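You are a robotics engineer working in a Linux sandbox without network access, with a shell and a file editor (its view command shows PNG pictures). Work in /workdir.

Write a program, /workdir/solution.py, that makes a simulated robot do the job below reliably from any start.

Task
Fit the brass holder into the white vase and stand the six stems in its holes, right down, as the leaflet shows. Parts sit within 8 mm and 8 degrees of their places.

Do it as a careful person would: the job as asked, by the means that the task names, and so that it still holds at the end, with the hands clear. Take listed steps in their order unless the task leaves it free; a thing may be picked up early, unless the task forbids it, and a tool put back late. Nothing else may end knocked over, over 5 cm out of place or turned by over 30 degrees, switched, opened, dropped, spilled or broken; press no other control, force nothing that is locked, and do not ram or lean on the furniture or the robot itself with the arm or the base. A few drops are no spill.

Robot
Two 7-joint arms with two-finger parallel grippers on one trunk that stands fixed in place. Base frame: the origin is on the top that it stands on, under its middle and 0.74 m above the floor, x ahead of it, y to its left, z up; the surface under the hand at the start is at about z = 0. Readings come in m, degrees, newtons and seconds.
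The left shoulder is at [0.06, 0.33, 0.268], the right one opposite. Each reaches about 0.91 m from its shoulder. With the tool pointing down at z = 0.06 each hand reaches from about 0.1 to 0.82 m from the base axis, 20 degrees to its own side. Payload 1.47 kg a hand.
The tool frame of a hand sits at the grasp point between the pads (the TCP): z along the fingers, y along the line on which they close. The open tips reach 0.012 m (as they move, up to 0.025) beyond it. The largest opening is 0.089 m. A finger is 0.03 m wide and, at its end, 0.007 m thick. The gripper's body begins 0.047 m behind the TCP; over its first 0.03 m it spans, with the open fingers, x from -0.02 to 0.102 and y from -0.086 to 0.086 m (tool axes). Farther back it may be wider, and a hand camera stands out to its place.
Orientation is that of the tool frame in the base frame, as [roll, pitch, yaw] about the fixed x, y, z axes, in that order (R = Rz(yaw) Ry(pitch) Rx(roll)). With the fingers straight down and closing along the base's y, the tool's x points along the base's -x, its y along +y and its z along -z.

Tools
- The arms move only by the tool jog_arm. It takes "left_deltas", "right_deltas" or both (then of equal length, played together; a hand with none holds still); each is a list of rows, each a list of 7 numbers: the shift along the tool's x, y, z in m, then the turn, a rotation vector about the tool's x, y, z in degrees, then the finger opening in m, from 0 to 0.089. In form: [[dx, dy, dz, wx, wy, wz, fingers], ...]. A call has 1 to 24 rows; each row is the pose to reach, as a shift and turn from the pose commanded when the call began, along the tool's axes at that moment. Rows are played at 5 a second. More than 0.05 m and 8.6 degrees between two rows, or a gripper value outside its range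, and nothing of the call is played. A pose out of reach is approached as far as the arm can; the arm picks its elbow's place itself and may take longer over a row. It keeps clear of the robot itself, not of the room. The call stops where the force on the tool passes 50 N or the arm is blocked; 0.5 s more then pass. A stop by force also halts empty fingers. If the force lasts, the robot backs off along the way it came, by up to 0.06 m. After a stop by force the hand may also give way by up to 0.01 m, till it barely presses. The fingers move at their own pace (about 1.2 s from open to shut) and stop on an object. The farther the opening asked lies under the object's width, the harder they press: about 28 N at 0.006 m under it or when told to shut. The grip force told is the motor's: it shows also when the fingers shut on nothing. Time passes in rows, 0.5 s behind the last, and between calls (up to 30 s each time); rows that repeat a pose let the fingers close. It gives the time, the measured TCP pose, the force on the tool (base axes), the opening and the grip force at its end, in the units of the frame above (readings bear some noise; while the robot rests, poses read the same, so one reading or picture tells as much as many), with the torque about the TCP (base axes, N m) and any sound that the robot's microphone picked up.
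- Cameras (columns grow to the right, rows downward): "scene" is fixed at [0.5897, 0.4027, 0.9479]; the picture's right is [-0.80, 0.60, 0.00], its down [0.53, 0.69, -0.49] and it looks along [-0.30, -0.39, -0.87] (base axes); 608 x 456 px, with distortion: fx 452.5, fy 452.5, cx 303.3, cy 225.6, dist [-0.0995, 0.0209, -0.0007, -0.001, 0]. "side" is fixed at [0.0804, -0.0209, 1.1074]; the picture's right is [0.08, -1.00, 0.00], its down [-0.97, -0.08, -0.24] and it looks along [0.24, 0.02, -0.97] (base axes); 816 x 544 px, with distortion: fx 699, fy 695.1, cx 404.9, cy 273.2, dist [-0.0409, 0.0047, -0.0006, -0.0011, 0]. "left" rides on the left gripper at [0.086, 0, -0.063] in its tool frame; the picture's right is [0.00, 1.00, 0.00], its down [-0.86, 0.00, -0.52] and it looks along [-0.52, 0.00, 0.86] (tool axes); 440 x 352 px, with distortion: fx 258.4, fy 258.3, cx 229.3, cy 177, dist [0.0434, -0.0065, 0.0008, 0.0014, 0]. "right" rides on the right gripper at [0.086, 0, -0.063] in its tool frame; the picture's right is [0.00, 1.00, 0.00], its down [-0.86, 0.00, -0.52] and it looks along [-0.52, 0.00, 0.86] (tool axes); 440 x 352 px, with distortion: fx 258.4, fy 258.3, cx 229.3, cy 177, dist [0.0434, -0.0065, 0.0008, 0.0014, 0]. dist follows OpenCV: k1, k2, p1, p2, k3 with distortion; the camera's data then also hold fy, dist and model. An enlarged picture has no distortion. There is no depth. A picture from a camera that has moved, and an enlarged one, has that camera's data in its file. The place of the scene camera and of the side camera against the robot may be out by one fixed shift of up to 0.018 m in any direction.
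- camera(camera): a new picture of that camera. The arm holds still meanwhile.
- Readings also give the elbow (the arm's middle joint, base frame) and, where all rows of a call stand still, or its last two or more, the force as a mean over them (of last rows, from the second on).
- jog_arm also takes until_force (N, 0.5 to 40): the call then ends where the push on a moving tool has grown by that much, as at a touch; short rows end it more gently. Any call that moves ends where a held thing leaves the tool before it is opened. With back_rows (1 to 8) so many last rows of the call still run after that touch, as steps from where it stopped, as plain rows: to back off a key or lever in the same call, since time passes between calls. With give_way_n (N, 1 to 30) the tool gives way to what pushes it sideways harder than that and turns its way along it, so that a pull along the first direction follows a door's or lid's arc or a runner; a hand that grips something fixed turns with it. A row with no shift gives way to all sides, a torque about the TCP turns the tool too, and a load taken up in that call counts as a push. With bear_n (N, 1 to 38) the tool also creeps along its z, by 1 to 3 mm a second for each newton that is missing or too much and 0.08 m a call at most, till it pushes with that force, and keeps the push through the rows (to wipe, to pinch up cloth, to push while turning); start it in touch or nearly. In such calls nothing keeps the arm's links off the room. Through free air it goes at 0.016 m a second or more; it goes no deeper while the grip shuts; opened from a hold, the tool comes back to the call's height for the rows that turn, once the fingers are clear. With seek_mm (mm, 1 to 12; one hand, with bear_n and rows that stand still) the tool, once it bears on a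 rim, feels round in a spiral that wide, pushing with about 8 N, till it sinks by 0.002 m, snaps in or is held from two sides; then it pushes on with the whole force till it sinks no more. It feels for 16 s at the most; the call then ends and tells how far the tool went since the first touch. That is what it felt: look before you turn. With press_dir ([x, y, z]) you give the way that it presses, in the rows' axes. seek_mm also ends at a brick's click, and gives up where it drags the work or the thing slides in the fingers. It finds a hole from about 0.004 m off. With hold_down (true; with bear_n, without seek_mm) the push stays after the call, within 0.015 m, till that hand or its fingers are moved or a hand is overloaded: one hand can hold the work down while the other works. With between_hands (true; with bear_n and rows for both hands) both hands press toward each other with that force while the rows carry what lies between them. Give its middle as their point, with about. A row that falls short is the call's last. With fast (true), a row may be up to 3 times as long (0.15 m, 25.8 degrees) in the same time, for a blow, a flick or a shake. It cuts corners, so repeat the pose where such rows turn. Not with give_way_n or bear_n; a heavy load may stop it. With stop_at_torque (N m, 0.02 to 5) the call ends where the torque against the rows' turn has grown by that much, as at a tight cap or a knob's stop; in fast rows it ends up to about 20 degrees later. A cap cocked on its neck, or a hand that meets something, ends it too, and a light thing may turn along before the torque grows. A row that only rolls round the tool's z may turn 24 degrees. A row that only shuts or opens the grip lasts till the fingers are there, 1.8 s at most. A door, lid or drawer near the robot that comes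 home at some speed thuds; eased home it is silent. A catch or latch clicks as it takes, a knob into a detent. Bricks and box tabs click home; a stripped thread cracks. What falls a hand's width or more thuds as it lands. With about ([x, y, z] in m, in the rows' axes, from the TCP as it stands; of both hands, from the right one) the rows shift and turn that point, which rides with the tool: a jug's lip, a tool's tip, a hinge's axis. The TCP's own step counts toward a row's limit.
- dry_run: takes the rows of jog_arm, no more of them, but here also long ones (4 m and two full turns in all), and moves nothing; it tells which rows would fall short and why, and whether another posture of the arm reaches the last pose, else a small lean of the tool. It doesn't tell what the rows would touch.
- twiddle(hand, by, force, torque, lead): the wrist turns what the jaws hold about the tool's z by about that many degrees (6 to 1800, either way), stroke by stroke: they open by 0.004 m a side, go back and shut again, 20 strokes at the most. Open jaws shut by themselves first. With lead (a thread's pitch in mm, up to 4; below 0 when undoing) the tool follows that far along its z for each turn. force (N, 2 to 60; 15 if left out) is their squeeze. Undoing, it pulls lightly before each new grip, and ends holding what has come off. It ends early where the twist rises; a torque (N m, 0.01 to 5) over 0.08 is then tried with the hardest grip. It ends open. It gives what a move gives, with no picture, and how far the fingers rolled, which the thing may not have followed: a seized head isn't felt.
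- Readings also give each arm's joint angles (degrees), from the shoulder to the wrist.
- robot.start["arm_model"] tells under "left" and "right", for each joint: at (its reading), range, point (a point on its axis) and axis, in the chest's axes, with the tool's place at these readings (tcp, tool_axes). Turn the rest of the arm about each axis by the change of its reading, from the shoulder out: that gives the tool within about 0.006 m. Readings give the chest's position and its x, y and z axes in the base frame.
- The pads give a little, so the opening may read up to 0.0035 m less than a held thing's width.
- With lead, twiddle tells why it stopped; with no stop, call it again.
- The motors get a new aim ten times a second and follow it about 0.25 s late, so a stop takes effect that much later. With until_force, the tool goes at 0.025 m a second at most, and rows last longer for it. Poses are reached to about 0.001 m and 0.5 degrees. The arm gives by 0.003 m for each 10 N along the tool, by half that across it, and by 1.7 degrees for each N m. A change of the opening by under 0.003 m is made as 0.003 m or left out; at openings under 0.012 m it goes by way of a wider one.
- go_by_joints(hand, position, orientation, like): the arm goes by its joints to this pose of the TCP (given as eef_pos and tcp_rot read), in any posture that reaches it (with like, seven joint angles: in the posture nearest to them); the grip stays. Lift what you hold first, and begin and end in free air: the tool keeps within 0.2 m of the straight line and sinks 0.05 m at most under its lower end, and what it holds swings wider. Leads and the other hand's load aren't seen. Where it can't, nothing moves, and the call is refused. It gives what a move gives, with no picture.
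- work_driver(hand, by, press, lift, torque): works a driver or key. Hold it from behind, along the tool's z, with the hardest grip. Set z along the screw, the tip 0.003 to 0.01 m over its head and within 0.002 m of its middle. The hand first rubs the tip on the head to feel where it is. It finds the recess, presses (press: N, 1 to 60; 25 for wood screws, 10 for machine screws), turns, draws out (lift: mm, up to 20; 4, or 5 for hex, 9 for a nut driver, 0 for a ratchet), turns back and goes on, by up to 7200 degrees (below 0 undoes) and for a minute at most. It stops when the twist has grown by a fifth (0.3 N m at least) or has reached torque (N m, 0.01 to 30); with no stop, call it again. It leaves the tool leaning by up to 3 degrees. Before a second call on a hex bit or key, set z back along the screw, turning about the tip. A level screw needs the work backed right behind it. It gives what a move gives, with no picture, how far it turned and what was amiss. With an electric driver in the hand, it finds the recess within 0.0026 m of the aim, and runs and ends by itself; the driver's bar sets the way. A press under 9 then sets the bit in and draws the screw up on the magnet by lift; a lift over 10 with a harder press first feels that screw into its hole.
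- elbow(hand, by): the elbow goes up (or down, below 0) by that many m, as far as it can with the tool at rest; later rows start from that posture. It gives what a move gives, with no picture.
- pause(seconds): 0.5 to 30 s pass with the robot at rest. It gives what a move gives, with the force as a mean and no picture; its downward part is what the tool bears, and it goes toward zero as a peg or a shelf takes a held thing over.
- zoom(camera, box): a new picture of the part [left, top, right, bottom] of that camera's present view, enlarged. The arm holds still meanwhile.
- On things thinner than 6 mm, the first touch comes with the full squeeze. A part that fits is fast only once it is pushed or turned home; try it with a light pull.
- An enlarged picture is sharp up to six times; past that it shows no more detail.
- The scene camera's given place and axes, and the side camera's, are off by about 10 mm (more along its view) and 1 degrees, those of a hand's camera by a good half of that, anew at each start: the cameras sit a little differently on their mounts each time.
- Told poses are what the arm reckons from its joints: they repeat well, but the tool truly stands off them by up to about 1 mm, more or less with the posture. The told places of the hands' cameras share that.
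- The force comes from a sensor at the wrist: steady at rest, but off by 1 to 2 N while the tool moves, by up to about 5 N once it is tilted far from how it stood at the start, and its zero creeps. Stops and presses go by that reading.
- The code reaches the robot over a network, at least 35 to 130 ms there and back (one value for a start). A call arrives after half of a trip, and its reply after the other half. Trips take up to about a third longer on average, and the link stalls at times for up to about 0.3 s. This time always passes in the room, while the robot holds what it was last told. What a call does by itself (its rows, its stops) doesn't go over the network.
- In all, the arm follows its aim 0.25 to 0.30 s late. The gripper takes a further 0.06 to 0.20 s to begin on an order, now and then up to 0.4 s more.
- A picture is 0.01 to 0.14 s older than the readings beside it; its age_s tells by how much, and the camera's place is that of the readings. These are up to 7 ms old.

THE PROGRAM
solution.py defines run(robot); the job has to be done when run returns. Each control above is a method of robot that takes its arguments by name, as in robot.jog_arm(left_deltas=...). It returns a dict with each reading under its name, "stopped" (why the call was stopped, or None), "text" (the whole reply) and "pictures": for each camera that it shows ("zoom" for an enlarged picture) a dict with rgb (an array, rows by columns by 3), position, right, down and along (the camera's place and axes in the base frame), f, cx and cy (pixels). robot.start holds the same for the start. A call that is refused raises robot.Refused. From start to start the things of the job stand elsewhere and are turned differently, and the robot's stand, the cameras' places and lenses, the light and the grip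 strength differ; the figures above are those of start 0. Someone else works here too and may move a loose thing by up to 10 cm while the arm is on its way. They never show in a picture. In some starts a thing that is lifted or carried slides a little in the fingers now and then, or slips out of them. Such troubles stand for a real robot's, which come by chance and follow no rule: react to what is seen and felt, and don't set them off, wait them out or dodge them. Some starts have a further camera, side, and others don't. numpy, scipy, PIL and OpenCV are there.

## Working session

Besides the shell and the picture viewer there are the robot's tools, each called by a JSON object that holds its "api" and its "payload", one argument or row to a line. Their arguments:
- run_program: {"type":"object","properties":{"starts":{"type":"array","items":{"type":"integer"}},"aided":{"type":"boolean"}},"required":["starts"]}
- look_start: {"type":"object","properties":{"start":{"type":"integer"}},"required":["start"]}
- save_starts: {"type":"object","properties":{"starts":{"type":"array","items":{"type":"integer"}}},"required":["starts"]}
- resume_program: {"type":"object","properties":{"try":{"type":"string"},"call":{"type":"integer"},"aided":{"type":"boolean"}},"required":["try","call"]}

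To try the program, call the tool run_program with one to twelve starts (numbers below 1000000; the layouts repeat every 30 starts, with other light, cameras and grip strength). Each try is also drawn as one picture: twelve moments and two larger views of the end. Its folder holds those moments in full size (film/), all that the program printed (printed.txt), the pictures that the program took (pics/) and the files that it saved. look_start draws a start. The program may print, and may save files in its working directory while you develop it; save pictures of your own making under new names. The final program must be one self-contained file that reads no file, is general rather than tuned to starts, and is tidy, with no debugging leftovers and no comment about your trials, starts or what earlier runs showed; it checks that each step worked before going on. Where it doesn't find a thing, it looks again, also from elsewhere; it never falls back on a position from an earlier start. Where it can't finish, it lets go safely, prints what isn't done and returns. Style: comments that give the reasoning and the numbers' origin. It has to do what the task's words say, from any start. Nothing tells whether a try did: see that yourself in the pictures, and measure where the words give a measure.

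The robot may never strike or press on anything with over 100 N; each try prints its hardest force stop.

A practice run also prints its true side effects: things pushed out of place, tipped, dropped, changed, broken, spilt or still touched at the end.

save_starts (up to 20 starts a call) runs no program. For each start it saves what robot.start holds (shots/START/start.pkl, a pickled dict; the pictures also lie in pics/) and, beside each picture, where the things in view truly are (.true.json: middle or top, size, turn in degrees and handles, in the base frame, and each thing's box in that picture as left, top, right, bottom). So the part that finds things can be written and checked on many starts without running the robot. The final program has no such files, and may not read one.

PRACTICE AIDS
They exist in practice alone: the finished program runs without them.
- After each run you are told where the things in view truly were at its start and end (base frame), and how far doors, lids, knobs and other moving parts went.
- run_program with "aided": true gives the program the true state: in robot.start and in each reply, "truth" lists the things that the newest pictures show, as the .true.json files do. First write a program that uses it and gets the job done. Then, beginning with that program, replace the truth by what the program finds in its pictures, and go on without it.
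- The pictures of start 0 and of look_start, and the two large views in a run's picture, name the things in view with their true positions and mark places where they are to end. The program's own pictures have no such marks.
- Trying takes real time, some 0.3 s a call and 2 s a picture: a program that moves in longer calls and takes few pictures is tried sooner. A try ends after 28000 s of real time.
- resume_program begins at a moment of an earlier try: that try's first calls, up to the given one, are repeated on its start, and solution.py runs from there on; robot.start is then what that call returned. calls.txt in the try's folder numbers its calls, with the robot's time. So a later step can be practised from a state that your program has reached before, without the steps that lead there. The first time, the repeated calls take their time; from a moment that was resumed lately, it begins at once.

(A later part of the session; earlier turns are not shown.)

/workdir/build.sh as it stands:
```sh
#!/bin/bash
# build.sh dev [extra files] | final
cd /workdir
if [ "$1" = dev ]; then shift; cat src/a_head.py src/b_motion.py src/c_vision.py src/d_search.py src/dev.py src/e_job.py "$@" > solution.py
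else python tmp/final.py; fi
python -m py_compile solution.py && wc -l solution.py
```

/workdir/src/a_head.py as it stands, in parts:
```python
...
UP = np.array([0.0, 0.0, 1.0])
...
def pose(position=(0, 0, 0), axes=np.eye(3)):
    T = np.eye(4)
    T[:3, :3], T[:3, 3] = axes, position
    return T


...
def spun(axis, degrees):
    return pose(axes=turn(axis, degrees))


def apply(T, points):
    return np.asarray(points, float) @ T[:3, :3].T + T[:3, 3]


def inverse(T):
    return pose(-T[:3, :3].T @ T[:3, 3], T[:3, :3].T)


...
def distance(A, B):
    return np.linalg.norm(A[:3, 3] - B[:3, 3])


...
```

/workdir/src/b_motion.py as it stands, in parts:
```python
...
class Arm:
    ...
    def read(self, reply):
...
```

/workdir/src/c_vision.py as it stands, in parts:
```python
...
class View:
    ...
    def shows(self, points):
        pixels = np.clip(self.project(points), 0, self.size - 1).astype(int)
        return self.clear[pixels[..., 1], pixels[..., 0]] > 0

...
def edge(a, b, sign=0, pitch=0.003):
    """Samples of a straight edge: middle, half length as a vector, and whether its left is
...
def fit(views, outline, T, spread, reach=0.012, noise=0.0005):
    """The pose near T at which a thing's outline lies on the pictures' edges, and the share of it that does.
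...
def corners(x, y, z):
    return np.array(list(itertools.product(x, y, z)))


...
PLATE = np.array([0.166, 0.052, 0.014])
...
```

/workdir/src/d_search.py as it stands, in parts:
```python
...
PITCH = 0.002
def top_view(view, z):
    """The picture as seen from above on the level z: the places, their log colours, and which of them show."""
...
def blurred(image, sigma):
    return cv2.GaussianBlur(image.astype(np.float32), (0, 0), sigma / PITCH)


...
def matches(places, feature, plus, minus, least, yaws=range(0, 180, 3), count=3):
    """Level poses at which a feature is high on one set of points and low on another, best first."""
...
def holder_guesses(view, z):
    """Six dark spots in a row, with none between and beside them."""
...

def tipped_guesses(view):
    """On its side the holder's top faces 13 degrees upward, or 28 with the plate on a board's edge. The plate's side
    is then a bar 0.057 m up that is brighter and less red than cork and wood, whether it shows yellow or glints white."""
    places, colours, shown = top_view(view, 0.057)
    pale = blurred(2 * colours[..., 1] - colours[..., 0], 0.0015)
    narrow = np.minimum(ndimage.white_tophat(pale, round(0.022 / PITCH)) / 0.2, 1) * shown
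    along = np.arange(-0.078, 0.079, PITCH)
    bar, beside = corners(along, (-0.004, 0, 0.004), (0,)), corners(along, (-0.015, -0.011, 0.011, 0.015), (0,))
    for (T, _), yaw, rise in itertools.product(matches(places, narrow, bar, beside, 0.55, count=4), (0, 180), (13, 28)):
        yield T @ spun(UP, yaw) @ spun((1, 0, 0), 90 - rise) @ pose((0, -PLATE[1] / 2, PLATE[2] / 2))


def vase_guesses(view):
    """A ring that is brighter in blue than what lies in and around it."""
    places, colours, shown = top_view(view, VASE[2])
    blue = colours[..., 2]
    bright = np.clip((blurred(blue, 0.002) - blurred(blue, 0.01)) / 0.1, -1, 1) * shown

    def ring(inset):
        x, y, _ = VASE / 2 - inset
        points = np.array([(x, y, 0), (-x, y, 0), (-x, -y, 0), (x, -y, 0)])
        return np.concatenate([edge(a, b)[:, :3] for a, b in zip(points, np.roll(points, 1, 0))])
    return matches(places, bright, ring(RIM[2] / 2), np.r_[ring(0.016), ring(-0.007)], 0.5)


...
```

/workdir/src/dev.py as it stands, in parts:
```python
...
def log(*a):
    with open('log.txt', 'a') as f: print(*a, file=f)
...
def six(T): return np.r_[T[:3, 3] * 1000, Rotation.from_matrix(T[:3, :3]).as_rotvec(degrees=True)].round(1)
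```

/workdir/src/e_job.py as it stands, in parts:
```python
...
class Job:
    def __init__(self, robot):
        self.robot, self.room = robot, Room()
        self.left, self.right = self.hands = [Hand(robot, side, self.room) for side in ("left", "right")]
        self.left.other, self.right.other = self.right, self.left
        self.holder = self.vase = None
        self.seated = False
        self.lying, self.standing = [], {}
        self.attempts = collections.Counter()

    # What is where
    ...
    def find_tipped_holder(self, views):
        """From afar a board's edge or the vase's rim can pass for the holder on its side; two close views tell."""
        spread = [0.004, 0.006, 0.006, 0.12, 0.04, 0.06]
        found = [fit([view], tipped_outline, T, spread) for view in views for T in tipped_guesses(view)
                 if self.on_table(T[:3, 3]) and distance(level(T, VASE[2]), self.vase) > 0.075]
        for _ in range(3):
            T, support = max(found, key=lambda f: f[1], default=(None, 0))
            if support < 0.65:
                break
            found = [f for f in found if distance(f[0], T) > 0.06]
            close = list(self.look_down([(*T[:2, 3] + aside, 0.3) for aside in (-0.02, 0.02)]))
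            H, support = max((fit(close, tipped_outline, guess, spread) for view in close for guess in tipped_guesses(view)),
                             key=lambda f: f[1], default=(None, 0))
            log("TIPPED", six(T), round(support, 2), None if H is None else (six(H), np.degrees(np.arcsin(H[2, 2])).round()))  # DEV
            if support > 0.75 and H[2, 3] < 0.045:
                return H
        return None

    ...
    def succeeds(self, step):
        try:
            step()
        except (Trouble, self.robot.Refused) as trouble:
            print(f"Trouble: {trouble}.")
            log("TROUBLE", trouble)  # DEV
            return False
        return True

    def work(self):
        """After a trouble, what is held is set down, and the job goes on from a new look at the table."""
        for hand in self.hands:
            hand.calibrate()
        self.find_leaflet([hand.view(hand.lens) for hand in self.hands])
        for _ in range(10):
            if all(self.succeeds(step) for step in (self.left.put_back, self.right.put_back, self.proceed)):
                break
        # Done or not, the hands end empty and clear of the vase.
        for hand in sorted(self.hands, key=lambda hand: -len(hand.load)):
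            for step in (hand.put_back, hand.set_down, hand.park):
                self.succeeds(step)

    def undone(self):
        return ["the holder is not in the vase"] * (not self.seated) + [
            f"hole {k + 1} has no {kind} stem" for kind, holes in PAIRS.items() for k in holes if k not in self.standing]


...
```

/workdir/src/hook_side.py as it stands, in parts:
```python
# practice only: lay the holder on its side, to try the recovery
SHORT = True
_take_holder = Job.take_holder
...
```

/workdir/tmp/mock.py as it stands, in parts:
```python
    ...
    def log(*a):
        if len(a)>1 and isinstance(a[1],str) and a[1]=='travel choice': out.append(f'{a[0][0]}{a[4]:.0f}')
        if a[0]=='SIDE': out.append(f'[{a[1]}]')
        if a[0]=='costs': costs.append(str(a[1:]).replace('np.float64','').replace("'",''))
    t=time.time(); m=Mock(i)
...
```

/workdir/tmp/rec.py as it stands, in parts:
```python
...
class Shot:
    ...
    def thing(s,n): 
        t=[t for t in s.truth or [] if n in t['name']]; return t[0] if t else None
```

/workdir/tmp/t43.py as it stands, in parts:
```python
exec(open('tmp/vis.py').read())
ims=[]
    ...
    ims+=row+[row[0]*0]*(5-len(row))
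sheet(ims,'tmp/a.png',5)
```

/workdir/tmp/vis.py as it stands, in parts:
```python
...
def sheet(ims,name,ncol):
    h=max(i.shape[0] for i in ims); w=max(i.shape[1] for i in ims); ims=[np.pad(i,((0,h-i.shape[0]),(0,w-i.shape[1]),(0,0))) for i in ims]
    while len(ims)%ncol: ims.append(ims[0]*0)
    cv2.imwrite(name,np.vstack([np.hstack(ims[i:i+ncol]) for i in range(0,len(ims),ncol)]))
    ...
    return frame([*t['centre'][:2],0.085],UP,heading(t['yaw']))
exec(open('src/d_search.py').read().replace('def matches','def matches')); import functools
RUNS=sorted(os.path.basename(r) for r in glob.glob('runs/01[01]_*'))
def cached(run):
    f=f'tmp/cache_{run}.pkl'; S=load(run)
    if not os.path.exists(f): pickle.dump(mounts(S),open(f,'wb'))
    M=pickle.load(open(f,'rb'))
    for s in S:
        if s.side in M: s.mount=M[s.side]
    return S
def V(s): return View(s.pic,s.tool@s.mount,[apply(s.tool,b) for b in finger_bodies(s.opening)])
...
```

{"api": "run_program", "payload": {
  "starts": [302,314,315,316,311,313],
  "aided": true
}}

```text
start 302: the program ran to its end; ended at 179 s after 113 calls; force stops 0; side effects: none; picture: runs/025_start302/film.png
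truly, at the start (base frame, m): white vase middle [0.425, -0.174, 0.043], turned 172.0 degrees; brass stem holder middle [0.305, -0.555, 0.031], turned 130.0 degrees; yellow drumstick flower middle [0.288, 0.278, 0.036], turned -80.0 degrees; long eucalyptus sprig middle [0.331, 0.22, 0.036], turned -80.0 degrees; short eucalyptus sprig middle [0.313, 0.135, 0.036], turned -80.0 degrees; yellow drumstick flower middle [0.325, 0.071, 0.036], turned -80.0 degrees; long eucalyptus sprig middle [0.347, -0.314, 0.036], turned -91.0 degrees; short eucalyptus sprig middle [0.313, -0.398, 0.036], turned -91.0 degrees; vase leaflet middle [0.645, -0.139, 0.133], turned -90.0 degrees; vase parts board middle [0.337, 0.185, 0.02], turned -80.0 degrees; vase fittings board middle [0.345, -0.414, 0.02], turned -91.0 degrees
truly, at the end (base frame, m): white vase middle [0.425, -0.174, 0.043], turned 172.0 degrees; brass stem holder middle [0.29, -0.066, 0.023], turned 52.0 degrees; yellow drumstick flower middle [0.288, 0.278, 0.036], turned -80.0 degrees; long eucalyptus sprig middle [0.331, 0.22, 0.036], turned -80.0 degrees; short eucalyptus sprig middle [0.313, 0.135, 0.036], turned -80.0 degrees; yellow drumstick flower middle [0.325, 0.071, 0.036], turned -80.0 degrees; long eucalyptus sprig middle [0.347, -0.314, 0.036], turned -91.0 degrees; short eucalyptus sprig middle [0.313, -0.398, 0.036], turned -91.0 degrees; vase parts board middle [0.337, 0.185, 0.02], turned -80.0 degrees; vase leaflet middle [0.645, -0.139, 0.133], turned -90.0 degrees; vase fittings board middle [0.345, -0.414, 0.02], turned -91.0 degrees
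Trouble: laid on its side.
Trouble: the holder had fallen on its side.

start 314: the program ran to its end; ended at 188 s after 115 calls; force stops 0; side effects: none; picture: runs/025_start314/film.png
truly, at the start (base frame, m): white vase middle [0.404, -0.081, 0.043], turned 166.0 degrees; brass stem holder middle [0.294, -0.503, 0.032], turned 175.0 degrees; yellow drumstick flower middle [0.322, 0.343, 0.036], turned -99.0 degrees; long eucalyptus sprig middle [0.344, 0.274, 0.036], turned -99.0 degrees; short eucalyptus sprig middle [0.299, 0.2, 0.036], turned -99.0 degrees; yellow drumstick flower middle [0.29, 0.136, 0.036], turned -99.0 degrees; long eucalyptus sprig middle [0.32, -0.313, 0.036], turned -97.0 degrees; short eucalyptus sprig middle [0.277, -0.393, 0.036], turned -97.0 degrees; vase leaflet middle [0.65, -0.064, 0.133], turned -89.0 degrees; vase parts board middle [0.339, 0.239, 0.02], turned -99.0 degrees; vase fittings board middle [0.308, -0.412, 0.02], turned -97.0 degrees
truly, at the end (base frame, m): white vase middle [0.404, -0.081, 0.043], turned 166.0 degrees; brass stem holder middle [0.287, -0.208, 0.023], turned -164.0 degrees; yellow drumstick flower middle [0.322, 0.343, 0.036], turned -99.0 degrees; long eucalyptus sprig middle [0.344, 0.274, 0.036], turned -99.0 degrees; short eucalyptus sprig middle [0.299, 0.2, 0.036], turned -99.0 degrees; yellow drumstick flower middle [0.29, 0.136, 0.036], turned -99.0 degrees; long eucalyptus sprig middle [0.32, -0.313, 0.036], turned -97.0 degrees; short eucalyptus sprig middle [0.277, -0.393, 0.036], turned -97.0 degrees; vase fittings board middle [0.308, -0.412, 0.02], turned -97.0 degrees; vase leaflet middle [0.65, -0.064, 0.133], turned -89.0 degrees
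Trouble: laid on its side.
Trouble: the holder had fallen on its side.

start 315: the program ran to its end; ended at 190 s after 119 calls; force stops 0; side effects: none; picture: runs/025_start315/film.png
truly, at the start (base frame, m): white vase middle [0.371, -0.099, 0.043], turned -82.0 degrees; brass stem holder middle [0.315, -0.475, 0.032], turned -29.0 degrees; yellow drumstick flower middle [0.308, 0.338, 0.036], turned -86.0 degrees; long eucalyptus sprig middle [0.345, 0.276, 0.036], turned -86.0 degrees; short eucalyptus sprig middle [0.318, 0.193, 0.036], turned -86.0 degrees; yellow drumstick flower middle [0.323, 0.129, 0.036], turned -86.0 degrees; long eucalyptus sprig middle [0.343, -0.293, 0.036], turned -103.0 degrees; short eucalyptus sprig middle [0.292, -0.369, 0.036], turned -103.0 degrees; vase leaflet middle [0.614, -0.167, 0.133], turned -90.0 degrees; vase parts board middle [0.348, 0.241, 0.02], turned -86.0 degrees; vase fittings board middle [0.321, -0.391, 0.02], turned -103.0 degrees
truly, at the end (base frame, m): white vase middle [0.371, -0.099, 0.043], turned -82.0 degrees; brass stem holder middle [0.216, -0.035, 0.023], turned 67.0 degrees; yellow drumstick flower middle [0.308, 0.338, 0.036], turned -86.0 degrees; long eucalyptus sprig middle [0.345, 0.276, 0.036], turned -86.0 degrees; short eucalyptus sprig middle [0.318, 0.193, 0.036], turned -86.0 degrees; yellow drumstick flower middle [0.323, 0.129, 0.036], turned -86.0 degrees; long eucalyptus sprig middle [0.343, -0.293, 0.036], turned -103.0 degrees; short eucalyptus sprig middle [0.292, -0.369, 0.036], turned 77.0 degrees; vase parts board middle [0.348, 0.241, 0.02], turned -86.0 degrees; vase fittings board middle [0.321, -0.391, 0.02], turned -103.0 degrees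; vase leaflet middle [0.614, -0.167, 0.133], turned -90.0 degrees
Trouble: laid on its side.
Trouble: the holder had fallen on its side.

start 316: the program ran to its end; ended at 519 s after 244 calls; force stops 0; side effects: none; picture: runs/025_start316/film.png
truly, at the start (base frame, m): white vase middle [0.362, -0.097, 0.043], turned -2.0 degrees; brass stem holder middle [0.337, -0.576, 0.03], turned 46.0 degrees; yellow drumstick flower middle [0.306, 0.265, 0.036], turned -81.0 degrees; long eucalyptus sprig middle [0.348, 0.206, 0.036], turned -81.0 degrees; short eucalyptus sprig middle [0.328, 0.122, 0.036], turned -81.0 degrees; yellow drumstick flower middle [0.338, 0.058, 0.036], turned -81.0 degrees; long eucalyptus sprig middle [0.354, -0.323, 0.036], turned -84.0 degrees; short eucalyptus sprig middle [0.331, -0.411, 0.036], turned -84.0 degrees; vase parts board middle [0.354, 0.171, 0.02], turned -81.0 degrees; vase leaflet middle [0.644, -0.084, 0.133], turned -89.0 degrees; vase fittings board middle [0.365, -0.422, 0.02], turned -84.0 degrees
truly, at the end (base frame, m): white vase middle [0.362, -0.097, 0.043], turned -2.0 degrees; brass stem holder middle [0.376, -0.628, 0.023], turned 33.0 degrees; yellow drumstick flower middle [0.306, 0.265, 0.036], turned -81.0 degrees; long eucalyptus sprig middle [0.348, 0.206, 0.036], turned -81.0 degrees; short eucalyptus sprig middle [0.328, 0.122, 0.036], turned -81.0 degrees; yellow drumstick flower middle [0.338, 0.058, 0.036], turned -81.0 degrees; long eucalyptus sprig middle [0.354, -0.323, 0.036], turned -84.0 degrees; short eucalyptus sprig middle [0.331, -0.411, 0.036], turned -84.0 degrees; vase fittings board middle [0.365, -0.422, 0.02], turned -84.0 degrees
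Trouble: what the right hand held has slipped out.
Trouble: laid on its side.
Trouble: the holder or the vase was not found.
Trouble: what the right hand held has slipped out.

start 311: the program ran to its end; ended at 183 s after 111 calls; force stops 0; side effects: none; picture: runs/025_start311/film.png
truly, at the start (base frame, m): white vase middle [0.304, -0.024, 0.043], turned -165.0 degrees; brass stem holder middle [0.359, -0.524, 0.032], turned 74.0 degrees; yellow drumstick flower middle [0.294, 0.32, 0.036], turned -81.0 degrees; long eucalyptus sprig middle [0.336, 0.261, 0.036], turned -81.0 degrees; short eucalyptus sprig middle [0.317, 0.177, 0.036], turned -81.0 degrees; yellow drumstick flower middle [0.327, 0.113, 0.036], turned -81.0 degrees; long eucalyptus sprig middle [0.328, -0.286, 0.036], turned -87.0 degrees; short eucalyptus sprig middle [0.301, -0.373, 0.036], turned -87.0 degrees; vase parts board middle [0.342, 0.227, 0.02], turned -81.0 degrees; vase leaflet middle [0.64, -0.051, 0.133], turned -92.0 degrees
truly, at the end (base frame, m): white vase middle [0.304, -0.024, 0.043], turned -165.0 degrees; brass stem holder middle [0.336, -0.144, 0.023], turned 15.0 degrees; yellow drumstick flower middle [0.294, 0.32, 0.036], turned -81.0 degrees; long eucalyptus sprig middle [0.336, 0.261, 0.036], turned -81.0 degrees; short eucalyptus sprig middle [0.317, 0.177, 0.036], turned -81.0 degrees; yellow drumstick flower middle [0.327, 0.113, 0.036], turned -81.0 degrees; long eucalyptus sprig middle [0.328, -0.286, 0.036], turned -87.0 degrees; short eucalyptus sprig middle [0.301, -0.373, 0.036], turned -87.0 degrees; vase fittings board middle [0.334, -0.386, 0.02], turned -87.0 degrees; vase leaflet middle [0.64, -0.051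, 0.133], turned -92.0 degrees; vase parts board middle [0.342, 0.227, 0.02], turned -81.0 degrees
Trouble: laid on its side.
Trouble: the holder had fallen on its side.

start 313: the program ran to its end; ended at 1281 s after 583 calls; force stops 0; side effects: none; picture: runs/025_start313/film.png
truly, at the start (base frame, m): white vase middle [0.37, -0.182, 0.043], turned 33.0 degrees; brass stem holder middle [0.309, -0.544, 0.032], turned -12.0 degrees; yellow drumstick flower middle [0.291, 0.252, 0.036], turned -81.0 degrees; long eucalyptus sprig middle [0.333, 0.192, 0.036], turned -81.0 degrees; short eucalyptus sprig middle [0.313, 0.108, 0.036], turned -81.0 degrees; yellow drumstick flower middle [0.323, 0.044, 0.036], turned -81.0 degrees; long eucalyptus sprig middle [0.364, -0.343, 0.036], turned -90.0 degrees; short eucalyptus sprig middle [0.332, -0.428, 0.036], turned -90.0 degrees; vase parts board middle [0.339, 0.158, 0.02], turned -81.0 degrees; vase fittings board middle [0.365, -0.443, 0.02], turned -90.0 degrees; vase leaflet middle [0.642, -0.147, 0.133], turned -88.0 degrees
truly, at the end (base frame, m): white vase middle [0.37, -0.182, 0.043], turned 33.0 degrees; brass stem holder middle [0.337, -0.133, 0.023], turned 34.0 degrees; yellow drumstick flower middle [0.291, 0.252, 0.036], turned -81.0 degrees; long eucalyptus sprig middle [0.333, 0.192, 0.036], turned -81.0 degrees; short eucalyptus sprig middle [0.313, 0.108, 0.036], turned -81.0 degrees; yellow drumstick flower middle [0.323, 0.044, 0.036], turned -81.0 degrees; long eucalyptus sprig middle [0.364, -0.343, 0.036], turned -90.0 degrees; short eucalyptus sprig middle [0.332, -0.428, 0.036], turned -90.0 degrees; vase fittings board middle [0.365, -0.443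, 0.02], turned -90.0 degrees
Trouble: the holder is not between the fingers.
Trouble: laid on its side.
Trouble: the holder had fallen on its side.
Trouble: what the right hand held has slipped out.
Trouble: the holder or the vase was not found.
Trouble: the holder or the vase was not found.
Trouble: the holder or the vase was not found.
Trouble: the left arm has no free way.
Trouble: the holder or the vase was not found.
Trouble: the holder or the vase was not found.
```

```bash
cd /workdir && export OMP_NUM_THREADS=1 OPENBLAS_NUM_THREADS=1; for r in 316 313; do echo $r; grep -h "TIPPED\|TROUBLE\|RIGHTING" runs/025_start$r/log.txt | sed 's/np.float64//; s/array//; s/ m \[.*op/ op/' | cut -c1-170 | head -22; done; grep -h -A12 RIGHTING runs/025_start302/log.txt | sed 's/ m \[.*op/ op/' | cut -c1-170;  grep -B8 "slipped" runs/025_start313/log.txt | cut -c1-150
cat > tmp/t44.py <<'E'
exec(open('tmp/vis.py').read())
ims=[]
for run,k in (('025_start316',12),('025_start313',-20)):
    S=cached(run); sv=[s for s in S if s.tag=='survey']
    sv=[s for s in sv if s.thing('holder') and s.thing('holder').get('tilt',0)>40]
    sv=sv[:8] if k>0 else sv[-8:]
    for s in sv:
        im=V(s).rgb[...,::-1].astype(np.uint8).copy(); t=s.thing('holder'); cv2.putText(im,run[-3:]+' '+(str(t['centre'])+' '+str(t.get('tilt')) if t else '')+str(V(s).eye.round(2)),(2,12),0,0.45,(255,0,0)); ims.append(cv2.resize(im,None,fx=.8,fy=.8,interpolation=cv2.INTER_AREA))
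sheet(ims,'tmp/a.png',4)
E
python tmp/t44.py
```

```text
316
TROUBLE what the right hand held has slipped out
TROUBLE hook side
TROUBLE laid on its side
TIPPED [ 348.7   52.6   48.8    7.7 -106.9 -134.2] 0.68 (([355.6, -99. ,  25.5,  87.8,  -1. ,  -1.7]), (2.0))
TIPPED [ 344.7   56.8   34.1    8.8 -118.1 -126.2] 0.72 (([ 363.3, -151.5,   33.6,   67.5,   -1.3,   -0.5]), (22.0))
TIPPED [ 337.  -588.1   38.6   24.2  -71.7 -126.5] 0.45 (([ 354. , -641.1,   29.9,   70.4,   24.1,   32.1]), (17.0))
TROUBLE the holder or the vase was not found
TIPPED [ 353.2   60.    48.4    6.4  -93.4 -143.6] 0.73 (([ 365.8, -152.8,   32.1,   68.9,   -0.7,   -1.9]), (21.0))
TIPPED [ 348.2   61.4   28.6    8.6 -115.8 -128.2] 0.7 (([ 358.6, -151.8,   29.5,   73.4,   -1.5,    0.2]), (17.0))
TIPPED [ 339.2 -590.    38.6   24.8  -72.  -126.5] 0.45 (([ 377.7, -598.6,   23.5,   32.6, -107.4, -103.2]), (-1.0))
TIPPED [ 391.5 -624.7   40.1   69.5   24.1   32.1] 0.9 (([ 338.3, -589.1,   38. ,   24.1,  -71.9, -126.3]), (31.0))
TROUBLE what the right hand held has slipped out
313
TROUBLE the holder is not between the fingers
TROUBLE hook side
TROUBLE laid on its side
TIPPED [ 371.4 -511.3   44.    71.9    3.1    6.6] 0.85 (([ 372.1, -515.1,   37.4,   75.7,    4.6,    4.8]), (14.0))
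RIGHTING [0.07  0.07  0.059 0.059 0.056 0.056 0.052 0.052 0.046 0.046 0.045 0.045 0.041 0.041 0.04  0.04 ] [305.  -85.4  50.4 133.   39.9  15.2]
TROUBLE the holder had fallen on its side
TROUBLE what the right hand held has slipped out
TIPPED [ 304.8  273.9   34.5    6.4  -90.6 -146.5] 0 None
TIPPED [ 316.2   55.5   35.2    7.1 -107.3 -134.9] 0.44 (([308.9, 218.4,  40.8,  48.2,   2.9,   8. ]), (42.0))
TIPPED [305.  245.   27.1  59.7   5.3   6.7] 0 None
TIPPED [ 336.4   55.3   22.6    7.8 -114.2 -128.6] 0.44 (([290.9, 215.9,  40.4,  48.6,   3.1,   8. ]), (41.0))
TROUBLE the holder or the vase was not found
TIPPED [288.5 245.2  32.3  78.8   4.    8.8] 0 None
TIPPED [ 338.5   51.2   45.9    7.1  -97.3 -142.6] 0.54 (([288.4, 211.3,  45.3,  49. ,   3.2,   8.1]), (41.0))
TIPPED [294.  240.   42.7  71.5   4.8   8.1] 0 None
TIPPED [ 297.5  256.9   40.2    6.  -103.5 -134.9] 0 None
TIPPED [303.2   9.4  37.3  43.1   3.6   8.2] 0.48 (([ 312.9, -102.8,   25.6,   28.6,  -95.8, -116.8]), (11.0))
TROUBLE the holder or the vase was not found
TIPPED [ 272.9  271.2   30.1    7.4  -91.6 -147. ] 0 None
TIPPED [ 338.3   49.4   44.5    6.   -93.1 -143.9] 0.54 (([507. , -17.5,  31.4,  66.6, -67.6, -68.6]), (3.0))
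TIPPED [ 337.9   55.4   21.3    8.1 -114.9 -128.9] 0.45 (([291.3, 219.7,  35.6,  48.8,   1.2,   7.6]), (41.0))
TIPPED [ 298.4  252.9   42.5    5.3 -107.7 -129.5] 0 None
RIGHTING [0.055 0.055 0.052 0.052 0.051 0.051 0.045 0.045 0.036 0.036 0.035 0.035 0.035 0.035 0.032 0.032] [295.2 -70.7  50.8 126.5  61.   23.5]
right jog t 108.6 [ 0.2951 -0.07    0.0626] err [-0.1  0.7 -0.2] f [1.0, -0.5, -2.1] op 0.046 None
right jog t 109.8 [ 0.2956 -0.0709  0.0507] err [ 0.4 -0.2 -0.1] f [1.1, -0.3, -2.4] op 0.046 None
right jog t 110.9 [ 0.2956 -0.0709  0.0508] err [ 0.4 -0.2 -0. ] f [1.4, -0.4, -0.9] op 0.0557 None
right jog t 111.9 [ 0.2923 -0.0683  0.0478] err [-0.   0.1  0.3] f [1.3, -0.1, -0.8] op 0.0557 None
right jog t 113.2 [ 0.2858 -0.063   0.0593] err [0.  0.2 1. ] f [1.6, -0.1, -0.2] op 0.0557 None
right jog t 114.5 [ 0.2809 -0.0591  0.0672] err [ 0.3  0.  -0. ] f [0.4, -0.1, -0.6] op 0.0557 None
right jog t 115.6 [ 0.2771 -0.0567  0.0738] err [ 0.1 -0.5  0.2] f [0.4, -0.1, -0.4] op 0.0557 None
right jog t 116.8 [ 0.2769 -0.0565  0.144 ] err [-0.1 -0.3  0.4] f [0.3, 0.1, -0.4] op 0.0557 None
TROUBLE the holder had fallen on its side
right swing t 118.8 [  2. -21.   1. 134.   0.  66.  -1.] dq [ 0. -0. -0.  0. -0. -0. -0.] None
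right swing t 120.8 [-45. -25.   0. 120.   0.  85.  -1.] dq [ 2.  0. -1. -0. -0.  0.  0.] None
left travel choice 0 cost 1.38 of 133
right jog t 194.7 [ 0.3041 -0.0846  0.1603] err [-0.8 -0.2 -0.2] f [0.0, 0.0, 0.0] m [0.0, -0.01, 0.0] op 0.062 None
HFIT 0.9060240963855422 [ 1.2 -0.3 -2.1  0.6 -0.3 -0.2]
right jog t 196.1 [ 0.3059 -0.0845  0.088 ] err [ 0.2 -0.6 -0.4] f [0.1, -0.1, -0.3] m [0.0, 0.02, 0.0] op 0.062 None
right jog t 198.3 [ 0.3049 -0.0831  0.0483] err [-0.6  0.  -0.1] f [0.2, 0.0, 0.0] m [0.01, 0.03, 0.01] op 0.062 None
LAST 0.99 [-0.1  0.2 -0.2 -0.7 -0.2 -0.1]
right jog t 200.4 [ 0.3051 -0.083   0.0486] err [-0.4  0.1  0.2] f [0.3, 0.1, 0.1] m [0.0, 0.04, 0.01] op 0.052 None
right jog t 201.8 [ 0.3056 -0.0837  0.1487] err [ 0.1 -0.6  0.3] f [0.2, 0.0, -0.3] m [0.0, 0.02, 0.0] op 0.0524 None
HELD 0.27 [ 4.6 -0.1 -0.3  0.2 -0.2  0.4]
TROUBLE what the right hand held has slipped out
```

View /workdir/tmp/a.png

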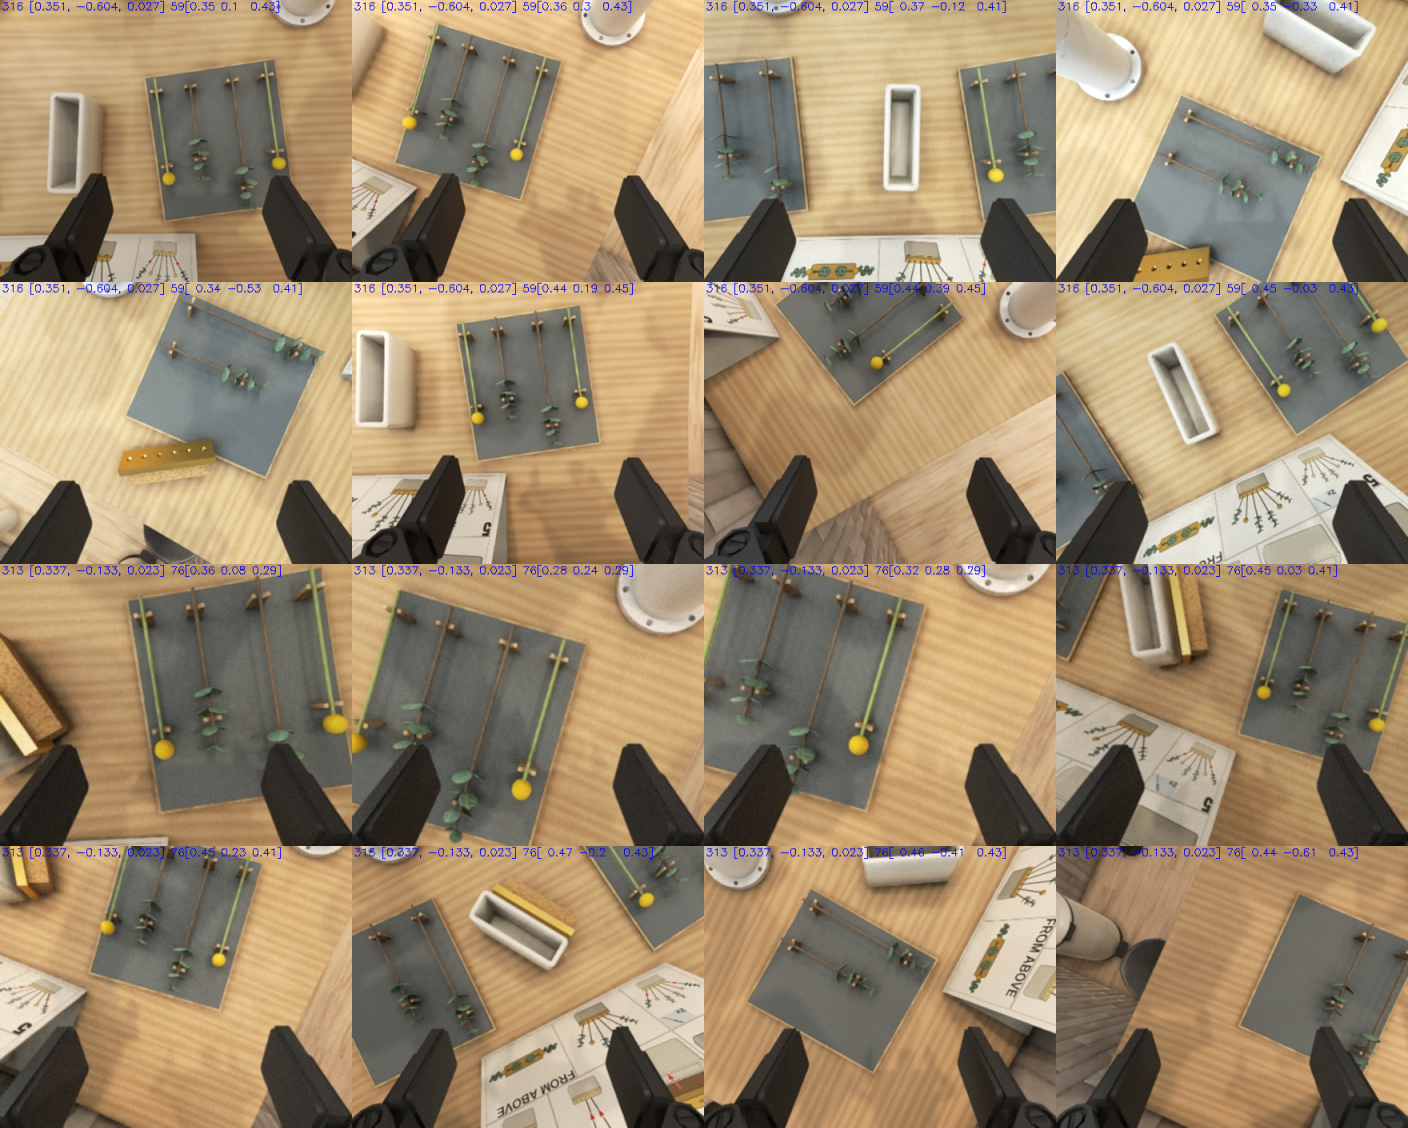

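```bash
cd /workdir && export OMP_NUM_THREADS=1 OPENBLAS_NUM_THREADS=1 && python - <<'E'
def rep(a,b):
    global s
    assert s.count(a)==1,a
    s=s.replace(a,b)
s=open('src/d_search.py').read()
a=s.index('def tipped_guesses'); b=s.index('def vase_guesses')
s=s[:a]+'''def tipped_guesses(view):
    """On its side the holder's top faces 13 degrees upward, or 30 with the plate on a board's edge. The plate's side
    is then a bar 0.057 m up that is brighter and less red than cork and wood; where it is dull, the holes may show."""
    places, colours, shown = top_view(view, 0.057)
    pale = blurred(2 * colours[..., 1] - colours[..., 0], 0.0015)
    narrow = np.minimum(ndimage.white_tophat(pale, round(0.022 / PITCH)) / 0.2, 1) * shown
    along = np.arange(-0.078, 0.079, PITCH)
    bar, beside = corners(along, (-0.004, 0, 0.004), (0,)), corners(along, (-0.015, -0.011, 0.011, 0.015), (0,))
    marks = [(T, (0, PLATE[1] / 2, -PLATE[2] / 2)) for T, _ in matches(places, narrow, bar, beside, 0.55, count=4)]
    marks += [(T, (0, 0, 0)) for T, score in holder_guesses(view, 0.036) if score > 0.6]
    for (T, mark), yaw, rise in itertools.product(marks, (0, 180), (13, 30)):
        yield T @ spun(UP, yaw) @ spun((1, 0, 0), 90 - rise) @ inverse(pose(mark))


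'''+s[b:]
open('src/d_search.py','w').write(s)
s=open('src/e_job.py').read()
rep('''            H, support = max((fit(close, tipped_outline, guess, spread) for view in close for guess in tipped_guesses(view)),
                             key=lambda f: f[1], default=(None, 0))''','''            H, support = max((fit(close, tipped_outline, guess, spread) for view in close for guess in tipped_guesses(view)
                              if distance(guess, T) < 0.08), key=lambda f: f[1], default=(None, 0))''')
rep('''        self.attempts = collections.Counter()
''','''        self.attempts, self.troubles = collections.Counter(), collections.Counter()
''')
rep('''            print(f"Trouble: {trouble}.")
''','''            print(f"Trouble: {trouble}.")
            self.troubles[str(trouble), len(self.undone())] += 1
''')
rep('''        for _ in range(10):
            if all(self.succeeds(step) for step in (self.left.put_back, self.right.put_back, self.proceed)):
                break
''','''        for _ in range(12):
            done = all(self.succeeds(step) for step in (self.left.put_back, self.right.put_back, self.proceed))
            # The same trouble for the fourth time at the same stage will not go away.
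            if done or max(self.troubles.values()) == 4:
                break
''')
open('src/e_job.py','w').write(s)
E
cat > tmp/t45.py <<'E'
exec(open('tmp/vis.py').read())
SP=[0.004,0.006,0.006,0.12,0.04,0.06]
for run in sys.argv[1:]:
    S=cached(run); sv=[s for s in S if s.tag=='survey' and s.thing('holder') and s.thing('holder').get('tilt',0)>40]
    t=sv[0].thing('holder'); c0=np.array(t['centre']); print(run,c0,t['tilt'])
    sv=[s for s in sv if np.linalg.norm(np.array(s.thing('holder')['centre'])-c0)<0.003 and V(s).shows(c0)]
    for s in sv[:9]:
        v=V(s); o=[]
        for T in tipped_guesses(v):
            if np.linalg.norm(T[:3,3]-c0)>0.1: continue
            U,sup=fit([v],tipped_outline,T,SP); e=np.linalg.norm(apply(U,(0,0,-0.023))-c0); o.append((round(sup,2),int(e*1000)))
        print('  ',v.eye.round(2),[round(x[1],2) for x in holder_guesses(v,0.036)][:1],sorted(o,reverse=True)[:4])
E
(python tmp/t45.py 025_start316 > tmp/o0.txt & python tmp/t45.py 024_start314 > tmp/o1.txt; wait); cat tmp/o0.txt tmp/o1.txt
```

```text
025_start316 [ 0.35 -0.6   0.03] 59
   [ 0.35 -0.33  0.41] [np.float32(0.96)] [(0.68, 23), (0.66, 24), (0.66, 23), (0.65, 24)]
   [ 0.34 -0.53  0.41] [np.float32(0.64)] [(0.34, 52), (0.33, 48), (0.31, 42), (0.29, 41)]
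   [ 0.42 -0.44  0.43] [np.float32(0.87)] [(0.66, 24), (0.6, 25), (0.45, 34), (0.39, 28)]
   [ 0.29 -0.42  0.45] [np.float32(0.96)] [(0.85, 2), (0.85, 2), (0.69, 26), (0.66, 27)]
   [ 0.28 -0.62  0.45] [np.float32(0.64)] [(0.59, 30), (0.52, 12), (0.48, 26), (0.48, 26)]
   [ 0.44 -0.61  0.41] [np.float32(0.81)] [(0.88, 2), (0.68, 19), (0.67, 8), (0.61, 20)]
   [ 0.32 -0.61  0.29] [np.float32(0.73)] [(0.49, 36), (0.48, 31), (0.47, 42), (0.47, 15)]
   [ 0.36 -0.57  0.29] [np.float32(0.74)] [(0.42, 33), (0.38, 29), (0.35, 15), (0.34, 20)]
   [ 0.35 -0.33  0.41] [np.float32(0.94)] [(0.65, 23), (0.64, 24), (0.63, 24), (0.6, 23)]
024_start314 [ 0.28 -0.54  0.03] 58
   [ 0.34 -0.53  0.41] [np.float32(0.74)] [(0.88, 1), (0.85, 5), (0.58, 10), (0.57, 20)]
   [ 0.26 -0.54  0.29] [np.float32(0.76)] [(0.89, 0), (0.63, 7), (0.61, 15), (0.53, 10)]
   [ 0.3  -0.5   0.29] [np.float32(0.7)] [(0.85, 1), (0.65, 10), (0.56, 15), (0.56, 10)]
   [ 0.43 -0.24  0.43] [np.float32(0.83)] [(0.82, 6), (0.81, 7), (0.6, 25), (0.53, 31)]
   [ 0.42 -0.44  0.43] [np.float32(0.81)] [(0.85, 2), (0.84, 2), (0.56, 12), (0.53, 24)]
   [ 0.31 -0.21  0.45] [np.float32(0.88)] [(0.93, 5), (0.92, 4), (0.91, 8), (0.91, 6)]
   [ 0.29 -0.42  0.45] [np.float32(0.73)] [(0.83, 2), (0.83, 2), (0.58, 26), (0.55, 24)]
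   [ 0.28 -0.62  0.45] [np.float32(0.98)] [(0.89, 1), (0.89, 1), (0.87, 11), (0.84, 10)]
   [ 0.26 -0.55  0.29] [np.float32(0.77)] [(0.88, 1), (0.63, 7), (0.58, 15), (0.53, 23)]
```

```bash
cd /workdir && export OMP_NUM_THREADS=1 OPENBLAS_NUM_THREADS=1 && python - <<'E'
def rep(a,b):
    global s
    assert s.count(a)==1,a
    s=s.replace(a,b)
s=open('src/e_job.py').read()
rep('''            H, support = max((fit(close, tipped_outline, guess, spread) for view in close for guess in tipped_guesses(view)
                              if distance(guess, T) < 0.08), key=lambda f: f[1], default=(None, 0))
            log("TIPPED", six(T), round(support, 2), None if H is None else (six(H), np.degrees(np.arcsin(H[2, 2])).round()))  # DEV
            if support > 0.75 and H[2, 3] < 0.045:
                return H
''','''            guesses = [T] + [guess for view in close for guess in tipped_guesses(view) if distance(guess, T) < 0.08]
            H, support = max((fit(close or views, tipped_outline, guess, spread) for guess in guesses), key=lambda f: f[1])
            log("TIPPED", six(T), round(support, 2), six(H), np.degrees(np.arcsin(H[2, 2])).round())  # DEV
            if support > 0.75 and H[2, 3] < 0.05:
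                return H
''')
rep('if support < 0.65:\n                break','if support < 0.75:\n                break')
open('src/e_job.py','w').write(s)
E
sed -i 's/^SHORT = True/SHORT = False/' src/hook_side.py; ./build.sh dev src/hook_side.py
```

```text
1597 solution.py
```

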